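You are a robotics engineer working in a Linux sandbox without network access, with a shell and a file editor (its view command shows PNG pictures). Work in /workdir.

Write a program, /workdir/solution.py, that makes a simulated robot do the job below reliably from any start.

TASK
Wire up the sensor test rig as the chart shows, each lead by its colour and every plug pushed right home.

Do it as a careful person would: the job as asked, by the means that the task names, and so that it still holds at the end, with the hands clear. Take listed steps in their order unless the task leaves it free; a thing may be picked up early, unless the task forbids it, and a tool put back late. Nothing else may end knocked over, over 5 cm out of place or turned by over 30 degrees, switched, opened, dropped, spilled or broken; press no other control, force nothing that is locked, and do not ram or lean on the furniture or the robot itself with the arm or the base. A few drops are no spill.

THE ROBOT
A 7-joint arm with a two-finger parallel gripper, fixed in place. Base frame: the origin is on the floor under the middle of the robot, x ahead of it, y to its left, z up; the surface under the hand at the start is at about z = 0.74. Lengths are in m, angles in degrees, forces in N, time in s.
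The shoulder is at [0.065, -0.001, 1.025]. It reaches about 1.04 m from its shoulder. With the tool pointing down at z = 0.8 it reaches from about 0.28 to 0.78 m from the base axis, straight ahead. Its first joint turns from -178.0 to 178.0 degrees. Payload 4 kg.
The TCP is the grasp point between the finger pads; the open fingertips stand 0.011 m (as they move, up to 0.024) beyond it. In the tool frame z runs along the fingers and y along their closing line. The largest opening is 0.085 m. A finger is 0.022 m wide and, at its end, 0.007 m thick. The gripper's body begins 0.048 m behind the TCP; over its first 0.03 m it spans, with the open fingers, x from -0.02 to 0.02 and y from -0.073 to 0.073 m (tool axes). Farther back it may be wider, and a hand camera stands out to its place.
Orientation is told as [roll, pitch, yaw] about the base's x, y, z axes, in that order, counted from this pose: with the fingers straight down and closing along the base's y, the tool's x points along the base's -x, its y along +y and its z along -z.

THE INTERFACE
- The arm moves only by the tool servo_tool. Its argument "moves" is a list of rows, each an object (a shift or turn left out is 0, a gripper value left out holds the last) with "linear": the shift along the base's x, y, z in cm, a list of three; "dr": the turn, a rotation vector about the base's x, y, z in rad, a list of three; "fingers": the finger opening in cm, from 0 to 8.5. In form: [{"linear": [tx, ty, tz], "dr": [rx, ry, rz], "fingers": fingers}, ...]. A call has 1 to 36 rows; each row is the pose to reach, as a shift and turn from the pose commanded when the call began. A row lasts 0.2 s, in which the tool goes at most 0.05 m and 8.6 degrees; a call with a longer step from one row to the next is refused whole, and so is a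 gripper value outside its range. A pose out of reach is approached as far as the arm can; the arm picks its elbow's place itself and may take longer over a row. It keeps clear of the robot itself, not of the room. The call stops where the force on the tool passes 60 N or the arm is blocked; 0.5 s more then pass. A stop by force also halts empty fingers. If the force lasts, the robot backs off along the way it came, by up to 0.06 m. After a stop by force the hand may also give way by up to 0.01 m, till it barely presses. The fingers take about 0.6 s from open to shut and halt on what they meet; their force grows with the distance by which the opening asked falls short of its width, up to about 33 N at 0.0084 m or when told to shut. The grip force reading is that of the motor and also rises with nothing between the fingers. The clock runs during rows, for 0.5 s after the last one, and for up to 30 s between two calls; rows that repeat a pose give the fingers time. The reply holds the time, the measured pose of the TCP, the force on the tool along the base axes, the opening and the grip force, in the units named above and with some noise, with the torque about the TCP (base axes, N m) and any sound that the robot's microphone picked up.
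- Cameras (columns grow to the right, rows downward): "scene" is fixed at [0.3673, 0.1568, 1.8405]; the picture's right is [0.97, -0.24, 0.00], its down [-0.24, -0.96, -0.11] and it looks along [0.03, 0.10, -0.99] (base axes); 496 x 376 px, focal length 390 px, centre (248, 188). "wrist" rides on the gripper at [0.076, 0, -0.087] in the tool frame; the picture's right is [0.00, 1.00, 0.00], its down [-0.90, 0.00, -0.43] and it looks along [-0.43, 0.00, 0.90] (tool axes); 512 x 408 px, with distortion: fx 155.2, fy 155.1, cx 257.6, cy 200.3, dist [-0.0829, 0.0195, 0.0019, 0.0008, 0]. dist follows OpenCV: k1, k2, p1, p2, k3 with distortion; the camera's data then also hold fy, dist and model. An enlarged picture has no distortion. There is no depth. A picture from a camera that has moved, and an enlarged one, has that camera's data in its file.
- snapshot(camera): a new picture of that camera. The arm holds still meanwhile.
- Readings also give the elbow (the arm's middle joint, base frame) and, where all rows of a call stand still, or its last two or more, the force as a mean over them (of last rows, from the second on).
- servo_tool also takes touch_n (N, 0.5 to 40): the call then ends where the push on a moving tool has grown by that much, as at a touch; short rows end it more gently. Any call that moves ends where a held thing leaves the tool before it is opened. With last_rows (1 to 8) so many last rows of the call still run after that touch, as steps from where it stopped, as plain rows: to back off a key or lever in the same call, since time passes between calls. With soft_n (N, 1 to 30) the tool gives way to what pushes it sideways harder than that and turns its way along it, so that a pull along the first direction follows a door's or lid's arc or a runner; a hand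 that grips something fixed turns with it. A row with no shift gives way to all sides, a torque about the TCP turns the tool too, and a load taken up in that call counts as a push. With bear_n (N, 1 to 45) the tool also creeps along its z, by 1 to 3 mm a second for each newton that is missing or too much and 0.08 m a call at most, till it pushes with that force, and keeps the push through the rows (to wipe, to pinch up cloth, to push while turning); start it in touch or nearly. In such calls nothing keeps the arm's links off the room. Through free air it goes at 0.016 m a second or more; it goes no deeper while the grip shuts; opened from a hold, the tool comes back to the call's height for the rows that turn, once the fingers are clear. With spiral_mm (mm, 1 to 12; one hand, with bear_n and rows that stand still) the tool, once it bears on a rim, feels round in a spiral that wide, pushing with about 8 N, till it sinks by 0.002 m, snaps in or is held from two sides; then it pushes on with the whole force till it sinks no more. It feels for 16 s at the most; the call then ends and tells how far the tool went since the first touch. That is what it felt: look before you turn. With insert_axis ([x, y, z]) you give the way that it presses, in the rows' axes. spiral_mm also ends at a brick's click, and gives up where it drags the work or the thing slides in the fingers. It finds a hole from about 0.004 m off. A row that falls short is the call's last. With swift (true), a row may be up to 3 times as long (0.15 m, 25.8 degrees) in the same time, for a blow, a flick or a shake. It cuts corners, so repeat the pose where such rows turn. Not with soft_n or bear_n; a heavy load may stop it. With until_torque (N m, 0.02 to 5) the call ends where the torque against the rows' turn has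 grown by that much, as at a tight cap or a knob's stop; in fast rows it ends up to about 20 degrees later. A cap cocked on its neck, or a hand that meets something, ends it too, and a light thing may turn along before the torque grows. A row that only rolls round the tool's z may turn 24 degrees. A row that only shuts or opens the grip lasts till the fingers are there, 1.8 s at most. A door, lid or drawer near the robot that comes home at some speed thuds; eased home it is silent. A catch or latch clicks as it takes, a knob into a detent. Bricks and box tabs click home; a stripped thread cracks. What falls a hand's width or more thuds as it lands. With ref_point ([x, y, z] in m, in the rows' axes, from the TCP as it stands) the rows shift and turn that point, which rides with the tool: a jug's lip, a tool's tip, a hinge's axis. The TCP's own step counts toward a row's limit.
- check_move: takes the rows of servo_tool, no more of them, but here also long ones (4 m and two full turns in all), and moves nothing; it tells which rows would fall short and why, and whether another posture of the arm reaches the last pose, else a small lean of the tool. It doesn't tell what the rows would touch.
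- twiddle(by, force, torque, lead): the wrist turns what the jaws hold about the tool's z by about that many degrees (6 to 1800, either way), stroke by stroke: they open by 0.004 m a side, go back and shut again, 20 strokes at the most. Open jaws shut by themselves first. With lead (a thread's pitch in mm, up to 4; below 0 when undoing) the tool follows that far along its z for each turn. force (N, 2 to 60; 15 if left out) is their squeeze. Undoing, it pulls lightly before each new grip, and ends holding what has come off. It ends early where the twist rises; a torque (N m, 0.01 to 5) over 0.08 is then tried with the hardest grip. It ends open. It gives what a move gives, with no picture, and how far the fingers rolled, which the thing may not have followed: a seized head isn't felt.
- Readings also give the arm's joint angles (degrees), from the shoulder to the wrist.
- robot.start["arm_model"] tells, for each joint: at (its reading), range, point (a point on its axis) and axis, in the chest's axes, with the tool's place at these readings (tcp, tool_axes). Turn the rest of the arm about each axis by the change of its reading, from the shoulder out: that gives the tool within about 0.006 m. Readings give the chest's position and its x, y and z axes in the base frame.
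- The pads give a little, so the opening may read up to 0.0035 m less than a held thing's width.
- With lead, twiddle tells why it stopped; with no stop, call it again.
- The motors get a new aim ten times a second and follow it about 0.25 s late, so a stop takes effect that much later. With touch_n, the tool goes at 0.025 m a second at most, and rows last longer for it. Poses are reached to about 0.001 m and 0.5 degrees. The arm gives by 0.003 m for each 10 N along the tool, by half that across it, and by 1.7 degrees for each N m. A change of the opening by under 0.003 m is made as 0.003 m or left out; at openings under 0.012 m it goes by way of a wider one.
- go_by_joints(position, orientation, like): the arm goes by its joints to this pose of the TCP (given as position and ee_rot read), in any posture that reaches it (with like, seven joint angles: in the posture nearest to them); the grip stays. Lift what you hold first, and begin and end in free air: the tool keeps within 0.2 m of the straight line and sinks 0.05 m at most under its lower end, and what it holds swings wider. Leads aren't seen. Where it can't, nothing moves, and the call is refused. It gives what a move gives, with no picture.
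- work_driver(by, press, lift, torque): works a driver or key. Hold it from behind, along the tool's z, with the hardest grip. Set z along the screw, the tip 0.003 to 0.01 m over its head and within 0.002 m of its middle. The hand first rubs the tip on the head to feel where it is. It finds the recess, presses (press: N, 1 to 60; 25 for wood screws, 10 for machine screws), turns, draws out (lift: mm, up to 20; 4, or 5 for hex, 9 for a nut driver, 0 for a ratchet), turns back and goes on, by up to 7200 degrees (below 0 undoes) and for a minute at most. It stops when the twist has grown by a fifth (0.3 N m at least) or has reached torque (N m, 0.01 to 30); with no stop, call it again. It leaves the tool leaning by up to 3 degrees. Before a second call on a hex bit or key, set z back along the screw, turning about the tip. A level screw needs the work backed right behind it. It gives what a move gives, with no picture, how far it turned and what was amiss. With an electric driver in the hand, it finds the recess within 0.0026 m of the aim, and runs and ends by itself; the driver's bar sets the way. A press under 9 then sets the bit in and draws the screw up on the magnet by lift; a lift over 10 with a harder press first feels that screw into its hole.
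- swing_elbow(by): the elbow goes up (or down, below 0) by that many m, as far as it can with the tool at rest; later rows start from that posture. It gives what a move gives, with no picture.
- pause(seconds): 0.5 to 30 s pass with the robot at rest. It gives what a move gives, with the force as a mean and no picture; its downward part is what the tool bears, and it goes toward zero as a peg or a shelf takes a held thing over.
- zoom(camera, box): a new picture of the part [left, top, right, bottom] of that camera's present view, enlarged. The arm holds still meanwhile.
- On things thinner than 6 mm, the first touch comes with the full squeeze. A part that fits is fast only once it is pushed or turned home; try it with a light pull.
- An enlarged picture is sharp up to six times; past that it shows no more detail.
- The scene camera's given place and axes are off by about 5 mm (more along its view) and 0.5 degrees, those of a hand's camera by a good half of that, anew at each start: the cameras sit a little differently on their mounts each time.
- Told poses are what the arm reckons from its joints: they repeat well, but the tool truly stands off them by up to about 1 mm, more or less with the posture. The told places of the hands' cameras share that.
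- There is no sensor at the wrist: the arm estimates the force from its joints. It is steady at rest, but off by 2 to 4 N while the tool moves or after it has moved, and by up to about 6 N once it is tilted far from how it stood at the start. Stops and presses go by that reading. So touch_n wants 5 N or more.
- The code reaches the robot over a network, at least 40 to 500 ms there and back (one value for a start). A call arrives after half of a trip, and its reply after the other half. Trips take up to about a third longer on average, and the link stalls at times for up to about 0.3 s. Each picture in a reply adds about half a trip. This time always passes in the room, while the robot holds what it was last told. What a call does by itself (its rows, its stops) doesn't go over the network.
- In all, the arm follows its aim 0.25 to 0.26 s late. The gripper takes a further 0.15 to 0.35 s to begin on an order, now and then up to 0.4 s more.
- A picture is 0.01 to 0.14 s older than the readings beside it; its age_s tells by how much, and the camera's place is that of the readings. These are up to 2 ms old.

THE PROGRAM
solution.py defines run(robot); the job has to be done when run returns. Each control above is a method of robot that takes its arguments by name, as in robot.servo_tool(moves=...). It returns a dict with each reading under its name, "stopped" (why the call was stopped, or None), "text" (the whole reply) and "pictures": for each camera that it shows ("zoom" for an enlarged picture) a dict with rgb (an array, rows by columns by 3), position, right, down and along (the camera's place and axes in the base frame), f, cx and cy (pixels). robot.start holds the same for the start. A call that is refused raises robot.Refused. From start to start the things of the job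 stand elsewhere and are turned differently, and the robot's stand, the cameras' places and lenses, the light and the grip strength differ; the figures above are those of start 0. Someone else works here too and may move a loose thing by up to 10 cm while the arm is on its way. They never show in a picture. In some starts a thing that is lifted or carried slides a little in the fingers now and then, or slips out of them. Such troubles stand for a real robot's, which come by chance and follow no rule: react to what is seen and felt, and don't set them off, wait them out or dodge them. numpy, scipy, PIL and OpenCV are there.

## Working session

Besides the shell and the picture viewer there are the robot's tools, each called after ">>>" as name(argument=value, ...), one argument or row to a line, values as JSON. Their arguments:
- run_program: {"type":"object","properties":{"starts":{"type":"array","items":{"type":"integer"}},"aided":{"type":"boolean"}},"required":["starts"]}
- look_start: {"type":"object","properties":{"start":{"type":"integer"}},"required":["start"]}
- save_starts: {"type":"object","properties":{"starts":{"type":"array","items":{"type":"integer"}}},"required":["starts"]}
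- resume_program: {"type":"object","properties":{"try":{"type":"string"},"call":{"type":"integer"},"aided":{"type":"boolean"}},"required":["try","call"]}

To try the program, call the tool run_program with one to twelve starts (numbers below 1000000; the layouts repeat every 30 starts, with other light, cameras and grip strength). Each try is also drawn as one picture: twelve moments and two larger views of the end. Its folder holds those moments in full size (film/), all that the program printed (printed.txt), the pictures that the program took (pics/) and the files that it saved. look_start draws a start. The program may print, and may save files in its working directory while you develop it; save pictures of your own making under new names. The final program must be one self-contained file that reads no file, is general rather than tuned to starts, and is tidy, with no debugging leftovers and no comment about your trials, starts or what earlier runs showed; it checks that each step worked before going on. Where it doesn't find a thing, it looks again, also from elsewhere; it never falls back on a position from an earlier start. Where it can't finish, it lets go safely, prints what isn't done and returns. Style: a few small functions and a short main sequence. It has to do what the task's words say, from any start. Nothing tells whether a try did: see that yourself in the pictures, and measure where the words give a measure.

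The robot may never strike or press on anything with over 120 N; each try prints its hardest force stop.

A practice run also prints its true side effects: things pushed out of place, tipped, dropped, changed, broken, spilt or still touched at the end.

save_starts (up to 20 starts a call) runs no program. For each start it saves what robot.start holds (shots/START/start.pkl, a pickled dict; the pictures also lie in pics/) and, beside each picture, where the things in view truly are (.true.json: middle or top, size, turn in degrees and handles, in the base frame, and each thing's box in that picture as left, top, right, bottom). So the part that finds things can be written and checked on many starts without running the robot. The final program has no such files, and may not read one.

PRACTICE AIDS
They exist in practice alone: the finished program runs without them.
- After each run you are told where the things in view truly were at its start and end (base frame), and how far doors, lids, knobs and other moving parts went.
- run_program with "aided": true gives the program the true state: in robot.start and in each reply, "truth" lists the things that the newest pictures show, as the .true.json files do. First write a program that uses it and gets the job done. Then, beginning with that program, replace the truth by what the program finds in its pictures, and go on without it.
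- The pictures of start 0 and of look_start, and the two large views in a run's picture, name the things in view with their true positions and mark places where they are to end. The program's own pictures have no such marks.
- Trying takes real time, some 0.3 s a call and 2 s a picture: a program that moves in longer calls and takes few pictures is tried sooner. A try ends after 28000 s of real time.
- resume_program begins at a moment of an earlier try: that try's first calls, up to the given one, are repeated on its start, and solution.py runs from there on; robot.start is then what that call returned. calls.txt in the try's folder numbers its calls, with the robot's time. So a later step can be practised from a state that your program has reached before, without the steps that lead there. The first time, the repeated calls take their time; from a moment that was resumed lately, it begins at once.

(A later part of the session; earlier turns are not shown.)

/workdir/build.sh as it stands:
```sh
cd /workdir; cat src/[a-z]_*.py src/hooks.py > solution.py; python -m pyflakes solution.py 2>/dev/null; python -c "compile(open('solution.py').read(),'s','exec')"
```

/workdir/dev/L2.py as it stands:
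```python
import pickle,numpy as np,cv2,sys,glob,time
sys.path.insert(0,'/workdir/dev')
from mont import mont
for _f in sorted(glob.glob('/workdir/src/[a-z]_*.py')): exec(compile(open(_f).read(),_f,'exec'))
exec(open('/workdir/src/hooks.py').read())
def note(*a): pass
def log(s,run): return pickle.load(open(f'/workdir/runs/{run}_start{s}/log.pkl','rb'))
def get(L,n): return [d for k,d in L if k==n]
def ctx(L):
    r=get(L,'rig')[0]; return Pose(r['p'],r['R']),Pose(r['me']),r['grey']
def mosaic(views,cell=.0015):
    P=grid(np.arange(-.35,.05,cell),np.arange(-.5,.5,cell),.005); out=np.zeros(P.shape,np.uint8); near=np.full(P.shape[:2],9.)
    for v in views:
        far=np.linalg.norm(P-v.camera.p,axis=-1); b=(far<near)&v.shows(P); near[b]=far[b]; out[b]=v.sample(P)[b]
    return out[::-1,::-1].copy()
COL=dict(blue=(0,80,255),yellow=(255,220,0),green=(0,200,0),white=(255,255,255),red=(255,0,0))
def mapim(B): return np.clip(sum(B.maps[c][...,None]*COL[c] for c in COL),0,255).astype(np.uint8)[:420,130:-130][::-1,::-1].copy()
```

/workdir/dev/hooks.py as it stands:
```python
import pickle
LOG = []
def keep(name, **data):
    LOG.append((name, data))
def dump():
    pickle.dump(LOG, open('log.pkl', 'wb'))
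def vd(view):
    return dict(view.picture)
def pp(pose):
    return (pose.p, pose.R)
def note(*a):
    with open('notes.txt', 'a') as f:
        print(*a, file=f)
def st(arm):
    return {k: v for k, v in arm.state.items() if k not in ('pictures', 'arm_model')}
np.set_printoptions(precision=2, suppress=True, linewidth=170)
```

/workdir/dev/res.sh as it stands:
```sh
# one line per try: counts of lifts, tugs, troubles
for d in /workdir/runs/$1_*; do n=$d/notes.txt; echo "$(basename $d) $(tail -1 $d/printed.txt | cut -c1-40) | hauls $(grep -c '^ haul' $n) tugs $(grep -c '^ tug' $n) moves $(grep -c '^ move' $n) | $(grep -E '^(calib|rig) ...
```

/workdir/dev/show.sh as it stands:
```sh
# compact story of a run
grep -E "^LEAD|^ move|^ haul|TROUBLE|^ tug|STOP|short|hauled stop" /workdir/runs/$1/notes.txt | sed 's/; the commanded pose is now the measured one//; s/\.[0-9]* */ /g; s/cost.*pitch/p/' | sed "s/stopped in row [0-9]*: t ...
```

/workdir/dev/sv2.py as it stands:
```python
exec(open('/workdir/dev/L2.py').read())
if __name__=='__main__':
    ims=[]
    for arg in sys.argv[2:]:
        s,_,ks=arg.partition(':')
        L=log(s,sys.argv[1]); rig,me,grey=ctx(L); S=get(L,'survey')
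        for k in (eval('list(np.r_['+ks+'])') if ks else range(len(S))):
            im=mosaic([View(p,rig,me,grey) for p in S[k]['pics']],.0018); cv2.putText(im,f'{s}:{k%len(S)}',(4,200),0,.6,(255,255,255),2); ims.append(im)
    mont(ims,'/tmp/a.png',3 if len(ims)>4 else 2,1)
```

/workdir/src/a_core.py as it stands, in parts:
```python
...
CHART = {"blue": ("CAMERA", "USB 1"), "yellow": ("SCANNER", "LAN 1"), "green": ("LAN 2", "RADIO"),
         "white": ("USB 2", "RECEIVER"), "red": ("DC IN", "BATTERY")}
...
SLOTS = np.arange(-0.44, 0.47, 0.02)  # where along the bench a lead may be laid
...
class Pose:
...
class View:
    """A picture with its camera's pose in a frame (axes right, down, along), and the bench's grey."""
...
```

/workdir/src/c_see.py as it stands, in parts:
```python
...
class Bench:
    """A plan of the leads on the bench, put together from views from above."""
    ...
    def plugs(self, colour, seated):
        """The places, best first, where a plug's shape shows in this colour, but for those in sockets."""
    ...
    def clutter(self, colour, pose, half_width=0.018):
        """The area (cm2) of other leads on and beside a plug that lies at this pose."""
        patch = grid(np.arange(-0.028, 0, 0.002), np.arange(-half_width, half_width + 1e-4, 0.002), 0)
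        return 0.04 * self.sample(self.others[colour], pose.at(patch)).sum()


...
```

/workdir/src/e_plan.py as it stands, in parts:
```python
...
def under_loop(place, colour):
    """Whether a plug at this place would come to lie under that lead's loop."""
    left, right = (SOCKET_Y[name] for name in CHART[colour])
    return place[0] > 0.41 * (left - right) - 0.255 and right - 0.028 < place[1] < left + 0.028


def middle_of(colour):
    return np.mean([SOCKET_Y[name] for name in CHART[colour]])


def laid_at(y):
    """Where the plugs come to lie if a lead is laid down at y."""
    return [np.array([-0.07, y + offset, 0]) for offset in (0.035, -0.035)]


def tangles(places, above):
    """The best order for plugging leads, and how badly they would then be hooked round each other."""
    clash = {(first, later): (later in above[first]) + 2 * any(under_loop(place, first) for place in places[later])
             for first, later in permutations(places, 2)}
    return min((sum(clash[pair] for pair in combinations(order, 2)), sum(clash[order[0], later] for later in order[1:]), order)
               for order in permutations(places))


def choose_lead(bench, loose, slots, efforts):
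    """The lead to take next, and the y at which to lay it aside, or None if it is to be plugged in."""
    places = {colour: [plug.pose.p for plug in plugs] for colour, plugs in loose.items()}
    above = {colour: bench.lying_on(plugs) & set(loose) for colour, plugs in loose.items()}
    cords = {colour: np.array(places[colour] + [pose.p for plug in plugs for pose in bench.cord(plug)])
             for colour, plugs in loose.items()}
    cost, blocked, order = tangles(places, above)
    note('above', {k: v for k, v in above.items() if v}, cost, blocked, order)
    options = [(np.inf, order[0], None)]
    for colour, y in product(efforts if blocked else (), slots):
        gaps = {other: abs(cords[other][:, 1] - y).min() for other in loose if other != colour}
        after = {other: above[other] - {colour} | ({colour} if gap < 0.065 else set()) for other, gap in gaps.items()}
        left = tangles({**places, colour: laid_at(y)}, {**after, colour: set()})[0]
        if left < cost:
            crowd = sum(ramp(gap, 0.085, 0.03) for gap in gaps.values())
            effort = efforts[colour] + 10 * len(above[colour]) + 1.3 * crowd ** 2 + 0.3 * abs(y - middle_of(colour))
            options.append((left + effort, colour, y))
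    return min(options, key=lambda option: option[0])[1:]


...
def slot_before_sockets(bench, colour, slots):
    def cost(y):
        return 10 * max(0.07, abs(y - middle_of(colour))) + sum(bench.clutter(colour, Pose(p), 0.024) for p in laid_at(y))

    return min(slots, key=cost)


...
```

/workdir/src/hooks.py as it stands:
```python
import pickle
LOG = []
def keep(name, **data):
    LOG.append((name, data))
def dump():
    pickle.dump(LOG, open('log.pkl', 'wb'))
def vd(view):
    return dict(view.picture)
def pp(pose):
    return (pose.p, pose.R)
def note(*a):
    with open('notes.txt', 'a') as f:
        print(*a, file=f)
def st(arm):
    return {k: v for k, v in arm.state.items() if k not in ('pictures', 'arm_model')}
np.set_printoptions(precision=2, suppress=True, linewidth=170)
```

```bash
cd /workdir; python - <<'E'
p='src/e_plan.py'; s=open(p).read()
old=s[s.index('def tangles('):s.index('def choose_lead(')]
new='''def tangles(places, above):
    """How badly the leads get hooked round each other in the best order, how much of that by the first, and that order."""
    clash = {(first, later): (later in above[first]) + 2 * any(under_loop(place, first) for place in places[later])
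             for first, later in permutations(places, 2)}
    farthest_first = sorted(places, key=lambda colour: -abs(np.mean(places[colour], axis=0)[1] - middle_of(colour)))
    return min(((sum(clash[pair] for pair in combinations(order, 2)), sum(clash[order[0], later] for later in order[1:]), order)
                for order in permutations(farthest_first)), key=lambda option: option[:2])


'''
s=s.replace(old,new)
s=s.replace('''        return 10 * max(0.07, abs(y - middle_of(colour))) + sum(bench.clutter(colour, Pose(p), 0.024) for p in laid_at(y))
''','''        crowd = sum(bench.clutter(colour, Pose(p), margin) for p in laid_at(y) for margin in (0.018, 0.03, 0.042))
        return 10 * max(0.07, abs(y - middle_of(colour))) + 0.5 * crowd
''')
open(p,'w').write(s)
E
sh build.sh; python - <<'E'
exec(open('/workdir/dev/L2.py').read())
L=log(15,'024'); rig,me,grey=ctx(L); S=get(L,'survey')
for k,seated in ((4,{'LAN 2','RADIO'}),(9,{'LAN 2','RADIO','DC IN','BATTERY'})):
    B=Bench([View(p,rig,me,grey) for p in S[k]['pics']])
    loose={c:B.plugs(c,seated)[:len(set(n)-seated)] for c,n in CHART.items()}; loose={c:v for c,v in loose.items() if v}
    print(k, choose_lead(B,loose,SLOTS,{c:0 for c in loose}), slot_before_sockets(B,'white',SLOTS))
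E
```

```text
4 ('white', None) -0.07999999999999968
9 ('white', None) -0.2199999999999998
```

>>> run_program(
  starts=[0,1,13,17,18,19,32,33,34,35,36,45],
  aided=true,
)

```text
start 0: the program ran to its end; ended at 1201 s after 432 calls; force stops 0; side effects: none; picture: runs/025_start0/film.png
truly, at the start (base frame, m): blue lead middle [0.509, 0.111, 0.743]; blue plug middle [0.502, 0.235, 0.744], turned -21.0 degrees; blue plug middle [0.598, 0.197, 0.744], turned -21.0 degrees; yellow lead middle [0.141, 0.551, 0.743]; yellow plug middle [0.222, 0.648, 0.746], turned -64.0 degrees; yellow plug middle [0.267, 0.554, 0.746], turned -64.0 degrees; green lead middle [0.37, 0.298, 0.743]; green plug middle [0.434, 0.414, 0.746], turned -60.0 degrees; green plug middle [0.486, 0.324, 0.746], turned -60.0 degrees; white lead middle [0.207, 0.362, 0.743]; white plug middle [0.292, 0.452, 0.744], turned -68.0 degrees; white plug middle [0.331, 0.356, 0.744], turned -68.0 degrees; red lead middle [0.694, 0.014, 0.743]; red plug middle [0.691, 0.138, 0.745], turned -23.0 degrees; red plug middle [0.786, 0.098, 0.745], turned -23.0 degrees
truly, at the end (base frame, m): blue lead middle [0.292, 0.44, 0.764]; blue plug middle [0.294, 0.584, 0.782], turned -45.0 degrees; blue plug middle [0.436, 0.443, 0.782], turned -45.0 degrees; yellow lead middle [0.338, 0.389, 0.761]; yellow plug middle [0.367, 0.516, 0.782], turned -45.0 degrees; yellow plug middle [0.466, 0.417, 0.782], turned -45.0 degrees; green lead middle [0.484, 0.246, 0.761]; green plug middle [0.494, 0.388, 0.782], turned -45.0 degrees; green plug middle [0.608, 0.275, 0.782], turned -45.0 degrees; white lead middle [0.518, 0.215, 0.761]; white plug middle [0.52, 0.357, 0.782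], turned -44.0 degrees; white plug middle [0.66, 0.218, 0.781], turned -46.0 degrees; red lead middle [0.567, 0.175, 0.764]; red plug middle [0.549, 0.33, 0.782], turned -45.0 degrees; red plug middle [0.722, 0.156, 0.782], turned -45.0 degrees; parcel tape roll middle [0.99, -0.099, 0.764], turned 135.0 degrees
All ten plugs are home.

start 1: the program ran to its end; ended at 1213 s after 431 calls; force stops 0; side effects: none; picture: runs/025_start1/film.png
truly, at the start (base frame, m): blue lead middle [0.532, 0.064, 0.743]; blue plug middle [0.526, 0.188, 0.744], turned -22.0 degrees; blue plug middle [0.623, 0.149, 0.744], turned -22.0 degrees; yellow lead middle [0.297, 0.344, 0.743]; yellow plug middle [0.336, 0.464, 0.746], turned -42.0 degrees; yellow plug middle [0.413, 0.394, 0.746], turned -42.0 degrees; green lead middle [0.433, 0.236, 0.743]; green plug middle [0.497, 0.345, 0.746], turned -55.0 degrees; green plug middle [0.557, 0.26, 0.746], turned -55.0 degrees; white lead middle [0.316, 0.196, 0.742]; white plug middle [0.37, 0.308, 0.744], turned -50.0 degrees; white plug middle [0.436, 0.228, 0.745], turned -50.0 degrees; red lead middle [0.664, -0.026, 0.743]; red plug middle [0.704, 0.092, 0.745], turned -43.0 degrees; red plug middle [0.78, 0.021, 0.745], turned -43.0 degrees
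truly, at the end (base frame, m): blue lead middle [0.327, 0.405, 0.764]; blue plug middle [0.329, 0.549, 0.782], turned -45.0 degrees; blue plug middle [0.471, 0.407, 0.782], turned -45.0 degrees; yellow lead middle [0.371, 0.354, 0.761]; yellow plug middle [0.402, 0.48, 0.782], turned -45.0 degrees; yellow plug middle [0.501, 0.381, 0.782], turned -45.0 degrees; green lead middle [0.507, 0.221, 0.76]; green plug middle [0.53, 0.353, 0.782], turned -45.0 degrees; green plug middle [0.643, 0.24, 0.782], turned -45.0 degrees; white lead middle [0.552, 0.179, 0.762]; white plug middle [0.556, 0.322, 0.782], turned -45.0 degrees; white plug middle [0.696, 0.182, 0.782], turned -45.0 degrees; red lead middle [0.602, 0.139, 0.765]; red plug middle [0.584, 0.294, 0.782], turned -45.0 degrees; red plug middle [0.757, 0.121, 0.782], turned -45.0 degrees; parcel tape roll middle [1.025, -0.134, 0.764], turned 135.0 degrees
All ten plugs are home.

start 13: the program ran to its end; ended at 1669 s after 536 calls; force stops 0; side effects: none; picture: runs/025_start13/film.png
truly, at the start (base frame, m): blue lead middle [0.464, -0.001, 0.744]; blue plug middle [0.466, 0.121, 0.745], turned -28.0 degrees; blue plug middle [0.561, 0.08, 0.744], turned -26.0 degrees; yellow lead middle [0.234, 0.354, 0.743]; yellow plug middle [0.329, 0.437, 0.746], turned -73.0 degrees; yellow plug middle [0.359, 0.338, 0.746], turned -73.0 degrees; green lead middle [0.438, 0.095, 0.743]; green plug middle [0.486, 0.208, 0.746], turned -50.0 degrees; green plug middle [0.557, 0.14, 0.746], turned -43.0 degrees; white lead middle [0.464, 0.144, 0.743]; white plug middle [0.467, 0.27, 0.744], turned -31.0 degrees; white plug middle [0.561, 0.219, 0.744], turned -23.0 degrees; red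 lead middle [0.593, -0.017, 0.743]; red plug middle [0.65, 0.094, 0.745], turned -52.0 degrees; red plug middle [0.714, 0.012, 0.745], turned -52.0 degrees; wiring chart middle [0.686, 0.482, 0.873], turned -33.0 degrees
truly, at the end (base frame, m): blue lead middle [0.362, 0.299, 0.764]; blue plug middle [0.365, 0.443, 0.782], turned -45.0 degrees; blue plug middle [0.506, 0.301, 0.782], turned -45.0 degrees; yellow lead middle [0.411, 0.244, 0.761]; yellow plug middle [0.438, 0.374, 0.782], turned -45.0 degrees; yellow plug middle [0.537, 0.275, 0.782], turned -45.0 degrees; green lead middle [0.544, 0.114, 0.76]; green plug middle [0.565, 0.247, 0.782], turned -45.0 degrees; green plug middle [0.678, 0.134, 0.782], turned -45.0 degrees; white lead middle [0.587, 0.073, 0.762]; white plug middle [0.591, 0.216, 0.782], turned -45.0 degrees; white plug middle [0.731, 0.076, 0.781], turned -45.0 degrees; red lead middle [0.638, 0.034, 0.762]; red plug middle [0.62, 0.188, 0.782], turned -44.0 degrees; red plug middle [0.793, 0.015, 0.782], turned -45.0 degrees; parcel tape roll middle [1.061, -0.24, 0.764], turned 135.0 degrees
All ten plugs are home.

start 17: the program ran to its end; ended at 1510 s after 490 calls; force stops 0; side effects: none; picture: runs/025_start17/film.png
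truly, at the start (base frame, m): blue lead middle [0.312, -0.275, 0.744]; blue plug middle [0.431, -0.237, 0.744], turned -97.0 degrees; blue plug middle [0.418, -0.34, 0.744], turned -97.0 degrees; yellow lead middle [0.29, 0.006, 0.743]; yellow plug middle [0.368, 0.105, 0.746], turned -62.0 degrees; yellow plug middle [0.416, 0.013, 0.746], turned -62.0 degrees; green lead middle [0.384, -0.133, 0.743]; green plug middle [0.505, -0.096, 0.746], turned -97.0 degrees; green plug middle [0.49, -0.2, 0.746], turned -94.0 degrees; white lead middle [0.324, -0.129, 0.744]; white plug middle [0.417, -0.054, 0.744], turned -79.0 degrees; white plug middle [0.451, -0.153, 0.744], turned -78.0 degrees; red lead middle [0.361, -0.334, 0.743]; red plug middle [0.486, -0.325, 0.745], turned -110.0 degrees; red plug middle [0.45, -0.422, 0.745], turned -110.0 degrees
truly, at the end (base frame, m): blue lead middle [0.417, 0.056, 0.763]; blue plug middle [0.521, 0.155, 0.782], turned -90.0 degrees; blue plug middle [0.521, -0.045, 0.782], turned -90.0 degrees; yellow lead middle [0.413, -0.018, 0.761]; yellow plug middle [0.524, 0.055, 0.782], turned -90.0 degrees; yellow plug middle [0.524, -0.085, 0.782], turned -90.0 degrees; green lead middle [0.415, -0.207, 0.76]; green plug middle [0.524, -0.125, 0.782], turned -90.0 degrees; green plug middle [0.524, -0.285, 0.781], turned -90.0 degrees; white lead middle [0.416, -0.263, 0.764]; white plug middle [0.521, -0.165, 0.782], turned -90.0 degrees; white plug middle [0.52, -0.363, 0.783], turned -91.0 degrees; red lead middle [0.425, -0.327, 0.762]; red plug middle [0.521, -0.205, 0.782], turned -90.0 degrees; red plug middle [0.521, -0.45, 0.782], turned -90.0 degrees; parcel tape roll middle [0.53, -0.82, 0.764], turned 90.0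 degrees
All ten plugs are home.

start 18: the program ran to its end; ended at 1479 s after 494 calls; force stops 0; side effects: none; picture: runs/025_start18/film.png
truly, at the start (base frame, m): blue lead middle [0.488, 0.044, 0.744]; blue plug middle [0.531, 0.16, 0.745], turned -44.0 degrees; blue plug middle [0.605, 0.087, 0.744], turned -46.0 degrees; yellow lead middle [0.348, 0.277, 0.743]; yellow plug middle [0.352, 0.403, 0.746], turned -26.0 degrees; yellow plug middle [0.445, 0.357, 0.746], turned -26.0 degrees; green lead middle [0.484, 0.152, 0.743]; green plug middle [0.54, 0.266, 0.746], turned -51.0 degrees; green plug middle [0.606, 0.185, 0.746], turned -50.0 degrees; white lead middle [0.457, 0.177, 0.744]; white plug middle [0.481, 0.299, 0.744], turned -38.0 degrees; white plug middle [0.566, 0.238, 0.744], turned -37.0 degrees; red lead middle [0.594, -0.082, 0.742]; red plug middle [0.688, 0.0, 0.745], turned -74.0 degrees; red plug middle [0.717, -0.1, 0.745], turned -74.0 degrees
truly, at the end (base frame, m): blue lead middle [0.398, 0.334, 0.764]; blue plug middle [0.4, 0.478, 0.782], turned -45.0 degrees; blue plug middle [0.542, 0.336, 0.782], turned -45.0 degrees; yellow lead middle [0.445, 0.281, 0.761]; yellow plug middle [0.473, 0.409, 0.782], turned -45.0 degrees; yellow plug middle [0.572, 0.31, 0.782], turned -45.0 degrees; green lead middle [0.579, 0.149, 0.761]; green plug middle [0.6, 0.282, 0.782], turned -45.0 degrees; green plug middle [0.714, 0.169, 0.782], turned -45.0 degrees; white lead middle [0.622, 0.109, 0.764]; white plug middle [0.627, 0.251, 0.782], turned -45.0 degrees; white plug middle [0.765, 0.11, 0.783], turned -45.0 degrees; red lead middle [0.673, 0.068, 0.765]; red plug middle [0.655, 0.224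, 0.782], turned -45.0 degrees; red plug middle [0.828, 0.05, 0.782], turned -45.0 degrees; parcel tape roll middle [1.096, -0.205, 0.764], turned 135.0 degrees
All ten plugs are home.

start 19: the program ran to its end; ended at 12481 s after 4092 calls; force stops 0; side effects: none; picture: runs/025_start19/film.png
truly, at the start (base frame, m): blue lead middle [0.426, -0.005, 0.741]; blue plug middle [0.42, 0.117, 0.746], turned -24.0 degrees; blue plug middle [0.517, 0.08, 0.744], turned -22.0 degrees; yellow lead middle [0.293, 0.309, 0.743]; yellow plug middle [0.361, 0.415, 0.746], turned -57.0 degrees; yellow plug middle [0.418, 0.328, 0.746], turned -57.0 degrees; green lead middle [0.426, 0.117, 0.744]; green plug middle [0.47, 0.236, 0.746], turned -45.0 degrees; green plug middle [0.543, 0.162, 0.746], turned -45.0 degrees; white lead middle [0.374, 0.102, 0.745]; white plug middle [0.383, 0.227, 0.744], turned -28.0 degrees; white plug middle [0.473, 0.176, 0.744], turned -30.0 degrees; red lead middle [0.586, -0.084, 0.743]; red plug middle [0.551, 0.036, 0.745], turned -8.0 degrees; red plug middle [0.654, 0.021, 0.745], turned -8.0 degrees; wiring chart middle [0.733, 0.506, 0.873], turned -52.0 degrees
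truly, at the end (base frame, m): blue lead middle [0.327, 0.334, 0.762]; blue plug middle [0.329, 0.478, 0.782], turned -45.0 degrees; blue plug middle [0.471, 0.337, 0.781], turned -45.0 degrees; yellow lead middle [0.372, 0.283, 0.761]; yellow plug middle [0.402, 0.409, 0.782], turned -45.0 degrees; yellow plug middle [0.501, 0.31, 0.782], turned -45.0 degrees; green lead middle [0.497, 0.134, 0.754]; green plug middle [0.53, 0.282, 0.782], turned -44.0 degrees; green plug middle [0.638, 0.098, 0.75], turned -49.0 degrees; white lead middle [0.547, 0.114, 0.752]; white plug middle [0.544, 0.25, 0.751], turned -56.0 degrees; white plug middle [0.696, 0.112, 0.782], turned -45.0 degrees; red lead middle [0.625, -0.047, 0.743]; red plug middle [0.665, 0.052, 0.748], turned -54.0 degrees; red plug middle [0.722, 0.032, 0.748], turned -37.0 degrees; red log book middle [1.057, 0.187, 0.749], turned -53.0 degrees
Not plugged in: USB 2, DC IN, RADIO, RECEIVER, BATTERY

start 32: the program ran to its end; ended at 1753 s after 554 calls; force stops 0; side effects: none; picture: runs/025_start32/film.png
truly, at the start (base frame, m): blue lead middle [0.383, 0.146, 0.743]; blue plug middle [0.487, 0.215, 0.745], turned -80.0 degrees; blue plug middle [0.503, 0.11, 0.744], turned -82.0 degrees; yellow lead middle [0.15, 0.35, 0.742]; yellow plug middle [0.239, 0.44, 0.746], turned -69.0 degrees; yellow plug middle [0.276, 0.343, 0.746], turned -69.0 degrees; green lead middle [0.448, 0.176, 0.745]; green plug middle [0.467, 0.299, 0.746], turned -35.0 degrees; green plug middle [0.558, 0.244, 0.746], turned -35.0 degrees; white lead middle [0.415, 0.256, 0.743]; white plug middle [0.476, 0.364, 0.744], turned -54.0 degrees; white plug middle [0.537, 0.28, 0.744], turned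 -54.0 degrees; red lead middle [0.684, -0.03, 0.743]; red plug middle [0.761, 0.068, 0.745], turned -63.0 degrees; red plug middle [0.808, -0.025, 0.745], turned -63.0 degrees
truly, at the end (base frame, m): blue lead middle [0.363, 0.369, 0.762]; blue plug middle [0.365, 0.513, 0.782], turned -45.0 degrees; blue plug middle [0.506, 0.372, 0.782], turned -45.0 degrees; yellow lead middle [0.407, 0.319, 0.762]; yellow plug middle [0.438, 0.445, 0.782], turned -45.0 degrees; yellow plug middle [0.537, 0.346, 0.782], turned -45.0 degrees; green lead middle [0.544, 0.186, 0.759]; green plug middle [0.565, 0.317, 0.782], turned -45.0 degrees; green plug middle [0.678, 0.204, 0.782], turned -45.0 degrees; white lead middle [0.586, 0.145, 0.763]; white plug middle [0.591, 0.287, 0.782], turned -45.0 degrees; white plug middle [0.731, 0.147, 0.782], turned -45.0 degrees; red lead middle [0.638, 0.106, 0.761]; red plug middle [0.62, 0.259, 0.782], turned -45.0 degrees; red plug middle [0.793, 0.086, 0.782], turned -46.0 degrees; parcel tape roll middle [1.061, -0.17, 0.764], turned 135.0 degrees
All ten plugs are home.

start 33: the program ran to its end; ended at 1601 s after 555 calls; force stops 0; side effects: none; picture: runs/025_start33/film.png
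truly, at the start (base frame, m): blue lead middle [0.312, -0.34, 0.743]; blue plug middle [0.431, -0.301, 0.744], turned -95.0 degrees; blue plug middle [0.418, -0.406, 0.744], turned -97.0 degrees; yellow lead middle [0.341, 0.109, 0.743]; yellow plug middle [0.457, 0.16, 0.746], turned -91.0 degrees; yellow plug middle [0.455, 0.056, 0.746], turned -91.0 degrees; green lead middle [0.362, -0.292, 0.744]; green plug middle [0.467, -0.248, 0.746], turned -81.0 degrees; green plug middle [0.483, -0.35, 0.746], turned -81.0 degrees; white lead middle [0.342, -0.016, 0.743]; white plug middle [0.464, 0.006, 0.744], turned -105.0 degrees; white plug middle [0.438, -0.095, 0.744], turned -105.0 degrees; red lead middle [0.335, -0.441, 0.745]; red plug middle [0.416, -0.329, 0.748], turned -55.0 degrees; red plug middle [0.452, -0.448, 0.745], turned -60.0 degrees
truly, at the end (base frame, m): blue lead middle [0.417, 0.005, 0.764]; blue plug middle [0.521, 0.105, 0.782], turned -90.0 degrees; blue plug middle [0.521, -0.095, 0.782], turned -90.0 degrees; yellow lead middle [0.413, -0.063, 0.761]; yellow plug middle [0.524, 0.005, 0.782], turned -90.0 degrees; yellow plug middle [0.524, -0.135, 0.782], turned -90.0 degrees; green lead middle [0.418, -0.24, 0.759]; green plug middle [0.524, -0.175, 0.782], turned -90.0 degrees; green plug middle [0.524, -0.335, 0.782], turned -90.0 degrees; white lead middle [0.418, -0.313, 0.762]; white plug middle [0.521, -0.215, 0.782], turned -90.0 degrees; white plug middle [0.521, -0.413, 0.782], turned -90.0 degrees; red lead middle [0.426, -0.378, 0.761]; red plug middle [0.521, -0.255, 0.782], turned -89.0 degrees; red plug middle [0.521, -0.5, 0.782], turned -90.0 degrees; parcel tape roll middle [0.53, -0.87, 0.764], turned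 90.0 degrees
All ten plugs are home.

start 34: the program ran to its end; ended at 1454 s after 467 calls; force stops 0; side effects: none; picture: runs/025_start34/film.png
truly, at the start (base frame, m): blue lead middle [0.606, 0.066, 0.744]; blue plug middle [0.597, 0.189, 0.744], turned -20.0 degrees; blue plug middle [0.694, 0.153, 0.744], turned -20.0 degrees; yellow lead middle [0.321, 0.426, 0.743]; yellow plug middle [0.384, 0.523, 0.746], turned -48.0 degrees; yellow plug middle [0.453, 0.446, 0.746], turned -48.0 degrees; green lead middle [0.473, 0.192, 0.743]; green plug middle [0.514, 0.311, 0.746], turned -43.0 degrees; green plug middle [0.59, 0.24, 0.746], turned -43.0 degrees; white lead middle [0.317, 0.317, 0.743]; white plug middle [0.412, 0.398, 0.744], turned -74.0 degrees; white plug middle [0.44, 0.298, 0.744], turned -74.0 degrees; red lead middle [0.606, -0.035, 0.742]; red plug middle [0.607, 0.09, 0.745], turned -25.0 degrees; red plug middle [0.701, 0.045, 0.745], turned -26.0 degrees
truly, at the end (base frame, m): blue lead middle [0.397, 0.405, 0.764]; blue plug middle [0.4, 0.549, 0.782], turned -45.0 degrees; blue plug middle [0.542, 0.407, 0.782], turned -45.0 degrees; yellow lead middle [0.435, 0.365, 0.762]; yellow plug middle [0.473, 0.48, 0.782], turned -45.0 degrees; yellow plug middle [0.572, 0.381, 0.782], turned -45.0 degrees; green lead middle [0.581, 0.217, 0.761]; green plug middle [0.6, 0.353, 0.782], turned -45.0 degrees; green plug middle [0.714, 0.24, 0.782], turned -45.0 degrees; white lead middle [0.622, 0.179, 0.762]; white plug middle [0.627, 0.322, 0.781], turned -45.0 degrees; white plug middle [0.767, 0.182, 0.781], turned -45.0 degrees; red lead middle [0.673, 0.141, 0.761]; red plug middle [0.655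, 0.294, 0.782], turned -45.0 degrees; red plug middle [0.828, 0.121, 0.782], turned -45.0 degrees; parcel tape roll middle [1.096, -0.134, 0.764], turned 135.0 degrees
All ten plugs are home.

start 35: the program ran to its end; ended at 1568 s after 526 calls; force stops 0; side effects: none; picture: runs/025_start35/film.png
truly, at the start (base frame, m): blue lead middle [0.252, -0.232, 0.743]; blue plug middle [0.361, -0.171, 0.744], turned -86.0 degrees; blue plug middle [0.368, -0.275, 0.744], turned -85.0 degrees; yellow lead middle [0.297, 0.078, 0.744]; yellow plug middle [0.402, 0.149, 0.746], turned -79.0 degrees; yellow plug middle [0.42, 0.047, 0.746], turned -82.0 degrees; green lead middle [0.341, -0.286, 0.743]; green plug middle [0.445, -0.215, 0.746], turned -80.0 degrees; green plug middle [0.463, -0.318, 0.746], turned -80.0 degrees; white lead middle [0.358, 0.007, 0.743]; white plug middle [0.481, -0.009, 0.744], turned -122.0 degrees; white plug middle [0.426, -0.097, 0.744], turned -122.0 degrees; red lead middle [0.377, -0.56, 0.743]; red plug middle [0.481, -0.491, 0.745], turned -81.0 degrees; red plug middle [0.497, -0.594, 0.745], turned -81.0 degrees
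truly, at the end (base frame, m): blue lead middle [0.418, 0.006, 0.762]; blue plug middle [0.521, 0.105, 0.782], turned -90.0 degrees; blue plug middle [0.521, -0.095, 0.782], turned -90.0 degrees; yellow lead middle [0.413, -0.062, 0.761]; yellow plug middle [0.524, 0.005, 0.782], turned -90.0 degrees; yellow plug middle [0.524, -0.135, 0.782], turned -90.0 degrees; green lead middle [0.415, -0.257, 0.76]; green plug middle [0.524, -0.175, 0.782], turned -90.0 degrees; green plug middle [0.524, -0.335, 0.782], turned -90.0 degrees; white lead middle [0.417, -0.313, 0.763]; white plug middle [0.521, -0.215, 0.782], turned -90.0 degrees; white plug middle [0.521, -0.413, 0.782], turned -90.0 degrees; red lead middle [0.425, -0.377, 0.763]; red plug middle [0.521, -0.255, 0.782], turned -89.0 degrees; red plug middle [0.521, -0.5, 0.782], turned -90.0 degrees; parcel tape roll middle [0.53, -0.87, 0.764], turned 90.0 degrees
All ten plugs are home.

start 36: the program ran to its end; ended at 1302 s after 464 calls; force stops 0; side effects: none; picture: runs/025_start36/film.png
truly, at the start (base frame, m): blue lead middle [0.4, 0.214, 0.743]; blue plug middle [0.463, 0.321, 0.744], turned -55.0 degrees; blue plug middle [0.523, 0.235, 0.744], turned -55.0 degrees; yellow lead middle [0.274, 0.384, 0.744]; yellow plug middle [0.29, 0.504, 0.746], turned -40.0 degrees; yellow plug middle [0.384, 0.454, 0.746], turned -30.0 degrees; green lead middle [0.469, 0.172, 0.744]; green plug middle [0.512, 0.291, 0.746], turned -44.0 degrees; green plug middle [0.587, 0.218, 0.746], turned -44.0 degrees; white lead middle [0.279, 0.365, 0.743]; white plug middle [0.336, 0.475, 0.744], turned -46.0 degrees; white plug middle [0.4, 0.393, 0.744], turned -50.0 degrees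; red lead middle [0.632, -0.002, 0.743]; red plug middle [0.657, 0.12, 0.745], turned -36.0 degrees; red plug middle [0.741, 0.058, 0.745], turned -36.0 degrees
truly, at the end (base frame, m): blue lead middle [0.291, 0.44, 0.764]; blue plug middle [0.294, 0.584, 0.782], turned -45.0 degrees; blue plug middle [0.435, 0.443, 0.782], turned -45.0 degrees; yellow lead middle [0.341, 0.386, 0.761]; yellow plug middle [0.367, 0.515, 0.782], turned -45.0 degrees; yellow plug middle [0.466, 0.416, 0.782], turned -45.0 degrees; green lead middle [0.472, 0.256, 0.76]; green plug middle [0.494, 0.388, 0.782], turned -45.0 degrees; green plug middle [0.607, 0.275, 0.782], turned -45.0 degrees; white lead middle [0.517, 0.215, 0.763]; white plug middle [0.521, 0.358, 0.782], turned -45.0 degrees; white plug middle [0.66, 0.218, 0.782], turned -45.0 degrees; red lead middle [0.567, 0.175, 0.764]; red plug middle [0.549, 0.33, 0.782], turned -45.0 degrees; red plug middle [0.722, 0.156, 0.782], turned -45.0 degrees; parcel tape roll middle [0.99, -0.099, 0.764], turned 135.0 degrees
All ten plugs are home.

start 45: the program ran to its end; ended at 1581 s after 510 calls; force stops 0; side effects: none; picture: runs/025_start45/film.png
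truly, at the start (base frame, m): blue lead middle [0.425, 0.048, 0.744]; blue plug middle [0.484, 0.157, 0.744], turned -50.0 degrees; blue plug middle [0.546, 0.075, 0.744], turned -54.0 degrees; yellow lead middle [0.154, 0.29, 0.743]; yellow plug middle [0.235, 0.387, 0.746], turned -64.0 degrees; yellow plug middle [0.28, 0.293, 0.746], turned -64.0 degrees; green lead middle [0.458, 0.114, 0.743]; green plug middle [0.52, 0.224, 0.746], turned -53.0 degrees; green plug middle [0.582, 0.14, 0.746], turned -54.0 degrees; white lead middle [0.327, 0.2, 0.743]; white plug middle [0.387, 0.309, 0.744], turned -53.0 degrees; white plug middle [0.449, 0.226, 0.744], turned -53.0 degrees; red lead middle [0.811, -0.121, 0.743]; red plug middle [0.785, 0.001, 0.745], turned -13.0 degrees; red plug middle [0.887, -0.022, 0.745], turned -13.0 degrees
truly, at the end (base frame, m): blue lead middle [0.363, 0.298, 0.763]; blue plug middle [0.365, 0.443, 0.781], turned -45.0 degrees; blue plug middle [0.506, 0.301, 0.782], turned -45.0 degrees; yellow lead middle [0.407, 0.248, 0.762]; yellow plug middle [0.438, 0.374, 0.782], turned -45.0 degrees; yellow plug middle [0.537, 0.275, 0.782], turned -45.0 degrees; green lead middle [0.544, 0.113, 0.761]; green plug middle [0.565, 0.247, 0.782], turned -45.0 degrees; green plug middle [0.678, 0.134, 0.782], turned -45.0 degrees; white lead middle [0.589, 0.072, 0.763]; white plug middle [0.591, 0.216, 0.782], turned -44.0 degrees; white plug middle [0.731, 0.076, 0.783], turned -45.0 degrees; red lead middle [0.638, 0.033, 0.765]; red plug middle [0.62, 0.188, 0.782], turned -45.0 degrees; red plug middle [0.793, 0.015, 0.782], turned -45.0 degrees; wiring chart middle [0.823, 0.359, 0.873], turned -39.0 degrees
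All ten plugs are home.
```

```bash
cd /workdir; sh dev/res.sh 025 | cut -c1-330; sh dev/show.sh 025_start19 300 | cut -c1-170 | head -60; python dev/sv2.py 025 19:0:15
```

```text
025_start0 All ten plugs are home. | hauls 5 tugs 0 moves 10 | 2.077 10  z 739.83 | 
025_start1 All ten plugs are home. | hauls 1 tugs 0 moves 13 | 2.233 10  z 740. | 
025_start13 All ten plugs are home. | hauls 5 tugs 1 moves 13 | 2.092 10  z 739.3 | 
025_start17 All ten plugs are home. | hauls 4 tugs 0 moves 13 | 2.293 10  z 739.83 |  1 something is in the way of the fingers at the white plug;
025_start18 All ten plugs are home. | hauls 3 tugs 0 moves 14 | 1.934 10  z 740.11 | 
025_start19 Not plugged in: USB 2, DC IN, RADIO, REC | hauls 43 tugs 24 moves 76 | 1.997 7  z 742.47 |  2 something is in the way of the fingers at the blue plug; 14 the fingers did not close on the lead; 11 the fingers did not close on the white plug's sides; 7 the lead could not be taken all the way; 11 the plug did not go int
025_start32 All ten plugs are home. | hauls 4 tugs 2 moves 15 | 2.15 10  z 739.74 |  2 the lead could not be taken all the way;
025_start33 All ten plugs are home. | hauls 5 tugs 0 moves 15 | 1.899 10  z 740.03 | 
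025_start34 All ten plugs are home. | hauls 2 tugs 0 moves 13 | 2.284 10  z 739.38 |  1 something is in the way of the fingers at the white plug;
025_start35 All ten plugs are home. | hauls 1 tugs 0 moves 17 | 2.044 10  z 740.18 | 
025_start36 All ten plugs are home. | hauls 5 tugs 0 moves 11 | 2.14 10  z 740.1 | 
025_start45 All ten plugs are home. | hauls 5 tugs 2 moves 13 | 2.190  z 739.41 | 
      1 
      1 LEAD red True -0  | haul [-288 -336 ] -58 -> [-265 -320 ] -90 t 106  | TROUBLE the fingers did not close on the lead |
      1 LEAD blue True 0  | move blue [-192 -31 ] 20 -> [-70 150 ] p 0 t 171  |
      1 LEAD green True 0  | move green [-73 11 ] 0 -> [-70 190 ] p 15 t 269  |
      1 LEAD green True 0  | move green [-75 -93 ] -35 -> [-45 70 ] p 15 t 345  |
      1 LEAD green True 0  | haul [-247 89 ] 90 -> [-265 360 ] 90 t 420  |
      1 LEAD blue True 0  | haul [-264 16 ] 86 -> [-265 460 ] 90 t 490  |
      1 LEAD red False None | move red [-160 -179 ] 35 -> DC IN p 15 t 561  |  STOP stopped in row 3: it sank and bears again, or is held from two sides [-0 -0 0 ] 602  |
      1 LEAD red False -0  | haul [-214 -118 ] 54 -> [-265 -180 ] 90 t 692  |
      1 LEAD red False None | move red [ -63 -115 ] 0 -> DC IN p 15 t 767  | TROUBLE the plug has slid in the fingers |
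      1 LEAD red False None | move red [-46 -80 ] 0 -> DC IN p 15 t 848  | TROUBLE the plug has slid in the fingers |
      1 LEAD red False -0  | haul [-255 -122 ] 73 -> [-265 -260 ] 90 t 930  |
      1 LEAD red False None | move red [ -67 -321 ] -5 -> BATTERY p 15 t 1003  |  STOP stopped in row 3: it sank and bears again, or is held from two sides [-0 -0 0 ] 110
      1 LEAD red False None | move red [ -17 -313 ] 20 -> BATTERY p 15 t 1159  |  STOP stopped in row 3: it sank and bears again, or is held from two sides [-0 -0 0 ] 121
      1 LEAD red False -0  | haul [-225 -342 ] 119 -> [-265 -260 ] 90 t 1314  |
      1 LEAD red False None | move red [ -80 -280 ] 20 -> BATTERY p 15 t 1389  |  STOP stopped in row 3: it sank and bears again, or is held from two sides [-0 -0 0 ] 147
      1 LEAD red False None | tug red [ -12 -314 ] 0 0 | haul [ -69 -334 ] 20 -> [-139 -284 ] 20 t 1534  |
      1 LEAD red False None | move red [ -85 -263 ] 25 -> BATTERY p 15 t 1604  |  STOP stopped in row 3: it sank and bears again, or is held from two sides [-0 -0 0 ] 172
      1 LEAD red False None | move red [ -18 -320 ] 15 -> BATTERY p 15 t 1761  |  STOP stopped in row 3: the held thing left the tool [-0 -0 0 ] 1876  |
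      1 LEAD red False None | tug red [  -4 -325 ] 0 0 | haul [ -59 -323 ] 7 -> [-129 -273 ] 7 t 1910  |  hauled TOUCH 0 [ 1 -0 -3 ] [ -58 -322 39 ] | TROUBLE the lead co
      1 LEAD red False None | tug red [  -4 -324 ] 0 0 | haul [ -65 -328 ] 12 -> [-135 -278 ] 12 t 1976  |  hauled TOUCH 0 [ 0 -0 -2 ] [ -63 -327 40 ] | TROUBLE the lead 
      1 LEAD red False None | tug red [  -4 -327 ] 0 0 | haul [ -70 -334 ] 18 -> [-140 -284 ] 18 t 2044  | TROUBLE the fingers did not close on the lead |
      1 LEAD red False None | tug red [  -4 -326 ] 0 0 | haul [ -76 -339 ] 17 -> [-146 -289 ] 17 t 2107  |
      1 LEAD red False None | move red [ -85 -270 ] 40 -> BATTERY p 15 t 2177  |  STOP stopped in row 3: it sank and bears again, or is held from two sides [-0 -0 0 ] 223
      1 LEAD white False None | move white [-108 -27 ] 25 -> [ -45 -190 ] p 15 t 2311  |
      1 LEAD white False None | move white [-136 74 ] 40 -> USB 2 p 15 t 2388  |  STOP stopped in row 3: it sank and bears again, or is held from two sides [-0 -0 0 ] 244
      1 LEAD yellow False None | move yellow [-21 209 ] -15 -> SCANNER p 15 t 2536  |
      1 LEAD yellow False None | move yellow [-45 109 ] -10 -> LAN 1 p 15 t 2601  |  STOP stopped in row 3: it sank and bears again, or is held from two sides [-0 0 0 ] 2
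      1 LEAD blue False None | move blue [-106 421 ] 10 -> [-45 220 ] p 0 t 2680  | TROUBLE something is in the way of the fingers at the blue plug |
      1 LEAD blue False None | move blue [-106 421 ] 10 -> [-45 220 ] p 0 t 2740  | TROUBLE something is in the way of the fingers at the blue plug |
      1 LEAD blue False 0  | haul [-281 480 ] 68 -> [-265 100 ] 90 t 2801  | TROUBLE the fingers did not close on the lead |
      1 LEAD blue False None | tug blue [-107 420 ] 0 0 | haul [-198 413 ] -1 -> [-268 363 ] -1 t 2863  |
      1 LEAD blue False None | move blue [-177 370 ] 10 -> [-45 220 ] p 15 t 2932  |
      1 LEAD blue False None | move blue [-78 474 ] 30 -> CAMERA p 15 t 3010  |
      1 LEAD blue False None | move blue [-43 218 ] -5 -> USB 1 p 15 t 3095  |
      1 LEAD white False -0  | haul [-207 -91 ] 63 -> [-265 -120 ] 90 t 3177  |
      1 LEAD white False None | move white [ -74 -179 ] -5 -> RECEIVER p 15 t 3228  |  STOP stopped in row 2: the arm was blocked (hand on something outside) [-0 -0 0 ] 3
      1 LEAD white False -0  | haul [-217 -231 ] -57 -> [-265 -120 ] -90 t 3387  |
      1 LEAD white False None | move white [-84 -91 ] -15 -> USB 2 p 15 t 3457  |
      1 LEAD white False -0  | haul [-219 -43 ] 48 -> [-265 -120 ] 90 t 3595  |
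      1 LEAD white False None | move white [-122 -63 ] 35 -> USB 2 p 15 t 3666  | TROUBLE the fingers did not close on the white plug's sides |
      1 LEAD white False None | move white [-117 -64 ] 35 -> USB 2 p 15 t 3728  | TROUBLE the fingers did not close on the white plug's sides |
      1 LEAD white False -0  | haul [-289 -132 ] -54 -> [-265 -120 ] -90 t 3790  | TROUBLE the fingers did not close on the lead |
      1 LEAD white False None | tug white [-115 -67 ] 0 0 | haul [-180 -98 ] -1 -> [-250 -84 ] -1 t 3852  |
      1 LEAD white False None | move white [-183 -78 ] 20 -> USB 2 p 15 t 3920  | TROUBLE the fingers did not close on the white plug's sides |
      1 LEAD white False None | move white [-179 -81 ] 20 -> USB 2 p 15 t 3983  | TROUBLE the fingers did not close on the white plug's sides |
      1 LEAD white False None | move white [-181 -85 ] 20 -> [-45 -40 ] p 0 t 4045  | TROUBLE the fingers did not close on the white plug's sides |
      1 LEAD white False None | tug white [-175 -87 ] 0 0 | haul [-247 -101 ] -10 -> [-187 -83 ] -10 t 4110  |
      1 LEAD white False None | move white [-115 -77 ] 15 -> USB 2 p 15 t 4177  | TROUBLE the fingers did not close on the white plug's sides |
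      1 LEAD white False None | move white [-119 -82 ] 15 -> USB 2 p 15 t 4239  | TROUBLE the fingers did not close on the white plug's sides |
      1 LEAD white False None | move white [-116 -86 ] 15 -> [-45 -40 ] p 0 t 4301  | TROUBLE the fingers did not close on the white plug's sides |
      1 LEAD green False -0  | haul [-276 378 ] 62 -> [-265 -120 ] 90 t 4363  | TROUBLE the fingers did not close on the lead |
      1 LEAD green False -0  | haul [-275 378 ] 59 -> [-265 -120 ] 90 t 4444  | TROUBLE the fingers did not close on the lead |
      1 LEAD green False -0  | haul [-277 371 ] 68 -> [-265 -120 ] 90 t 4505  | TROUBLE the fingers did not close on the lead |
      1 LEAD green False -0  | haul [-276 372 ] 68 -> [-265 -120 ] 90 t 4566  | TROUBLE the fingers did not close on the lead |
      1 LEAD green False None | tug green [-86 329 ] 0 0 | haul [-100 326 ] 10 -> [-170 276 ] 10 t 4628  |
      1 LEAD green False None | move green [-156 276 ] 5 -> [-45 120 ] p 15 t 4695  |
      1 LEAD green False None | move green [-89 397 ] 35 -> [-45 220 ] p 15 t 4774  |
      1 LEAD green False None | move green [-44 117 ] -25 -> [-45 -60 ] p 15 t 4851  |
      1 LEAD green False None | move green [-43 221 ] 25 -> LAN 2 p 25 t 4915  | TROUBLE the plug has slid in the fingers |
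```

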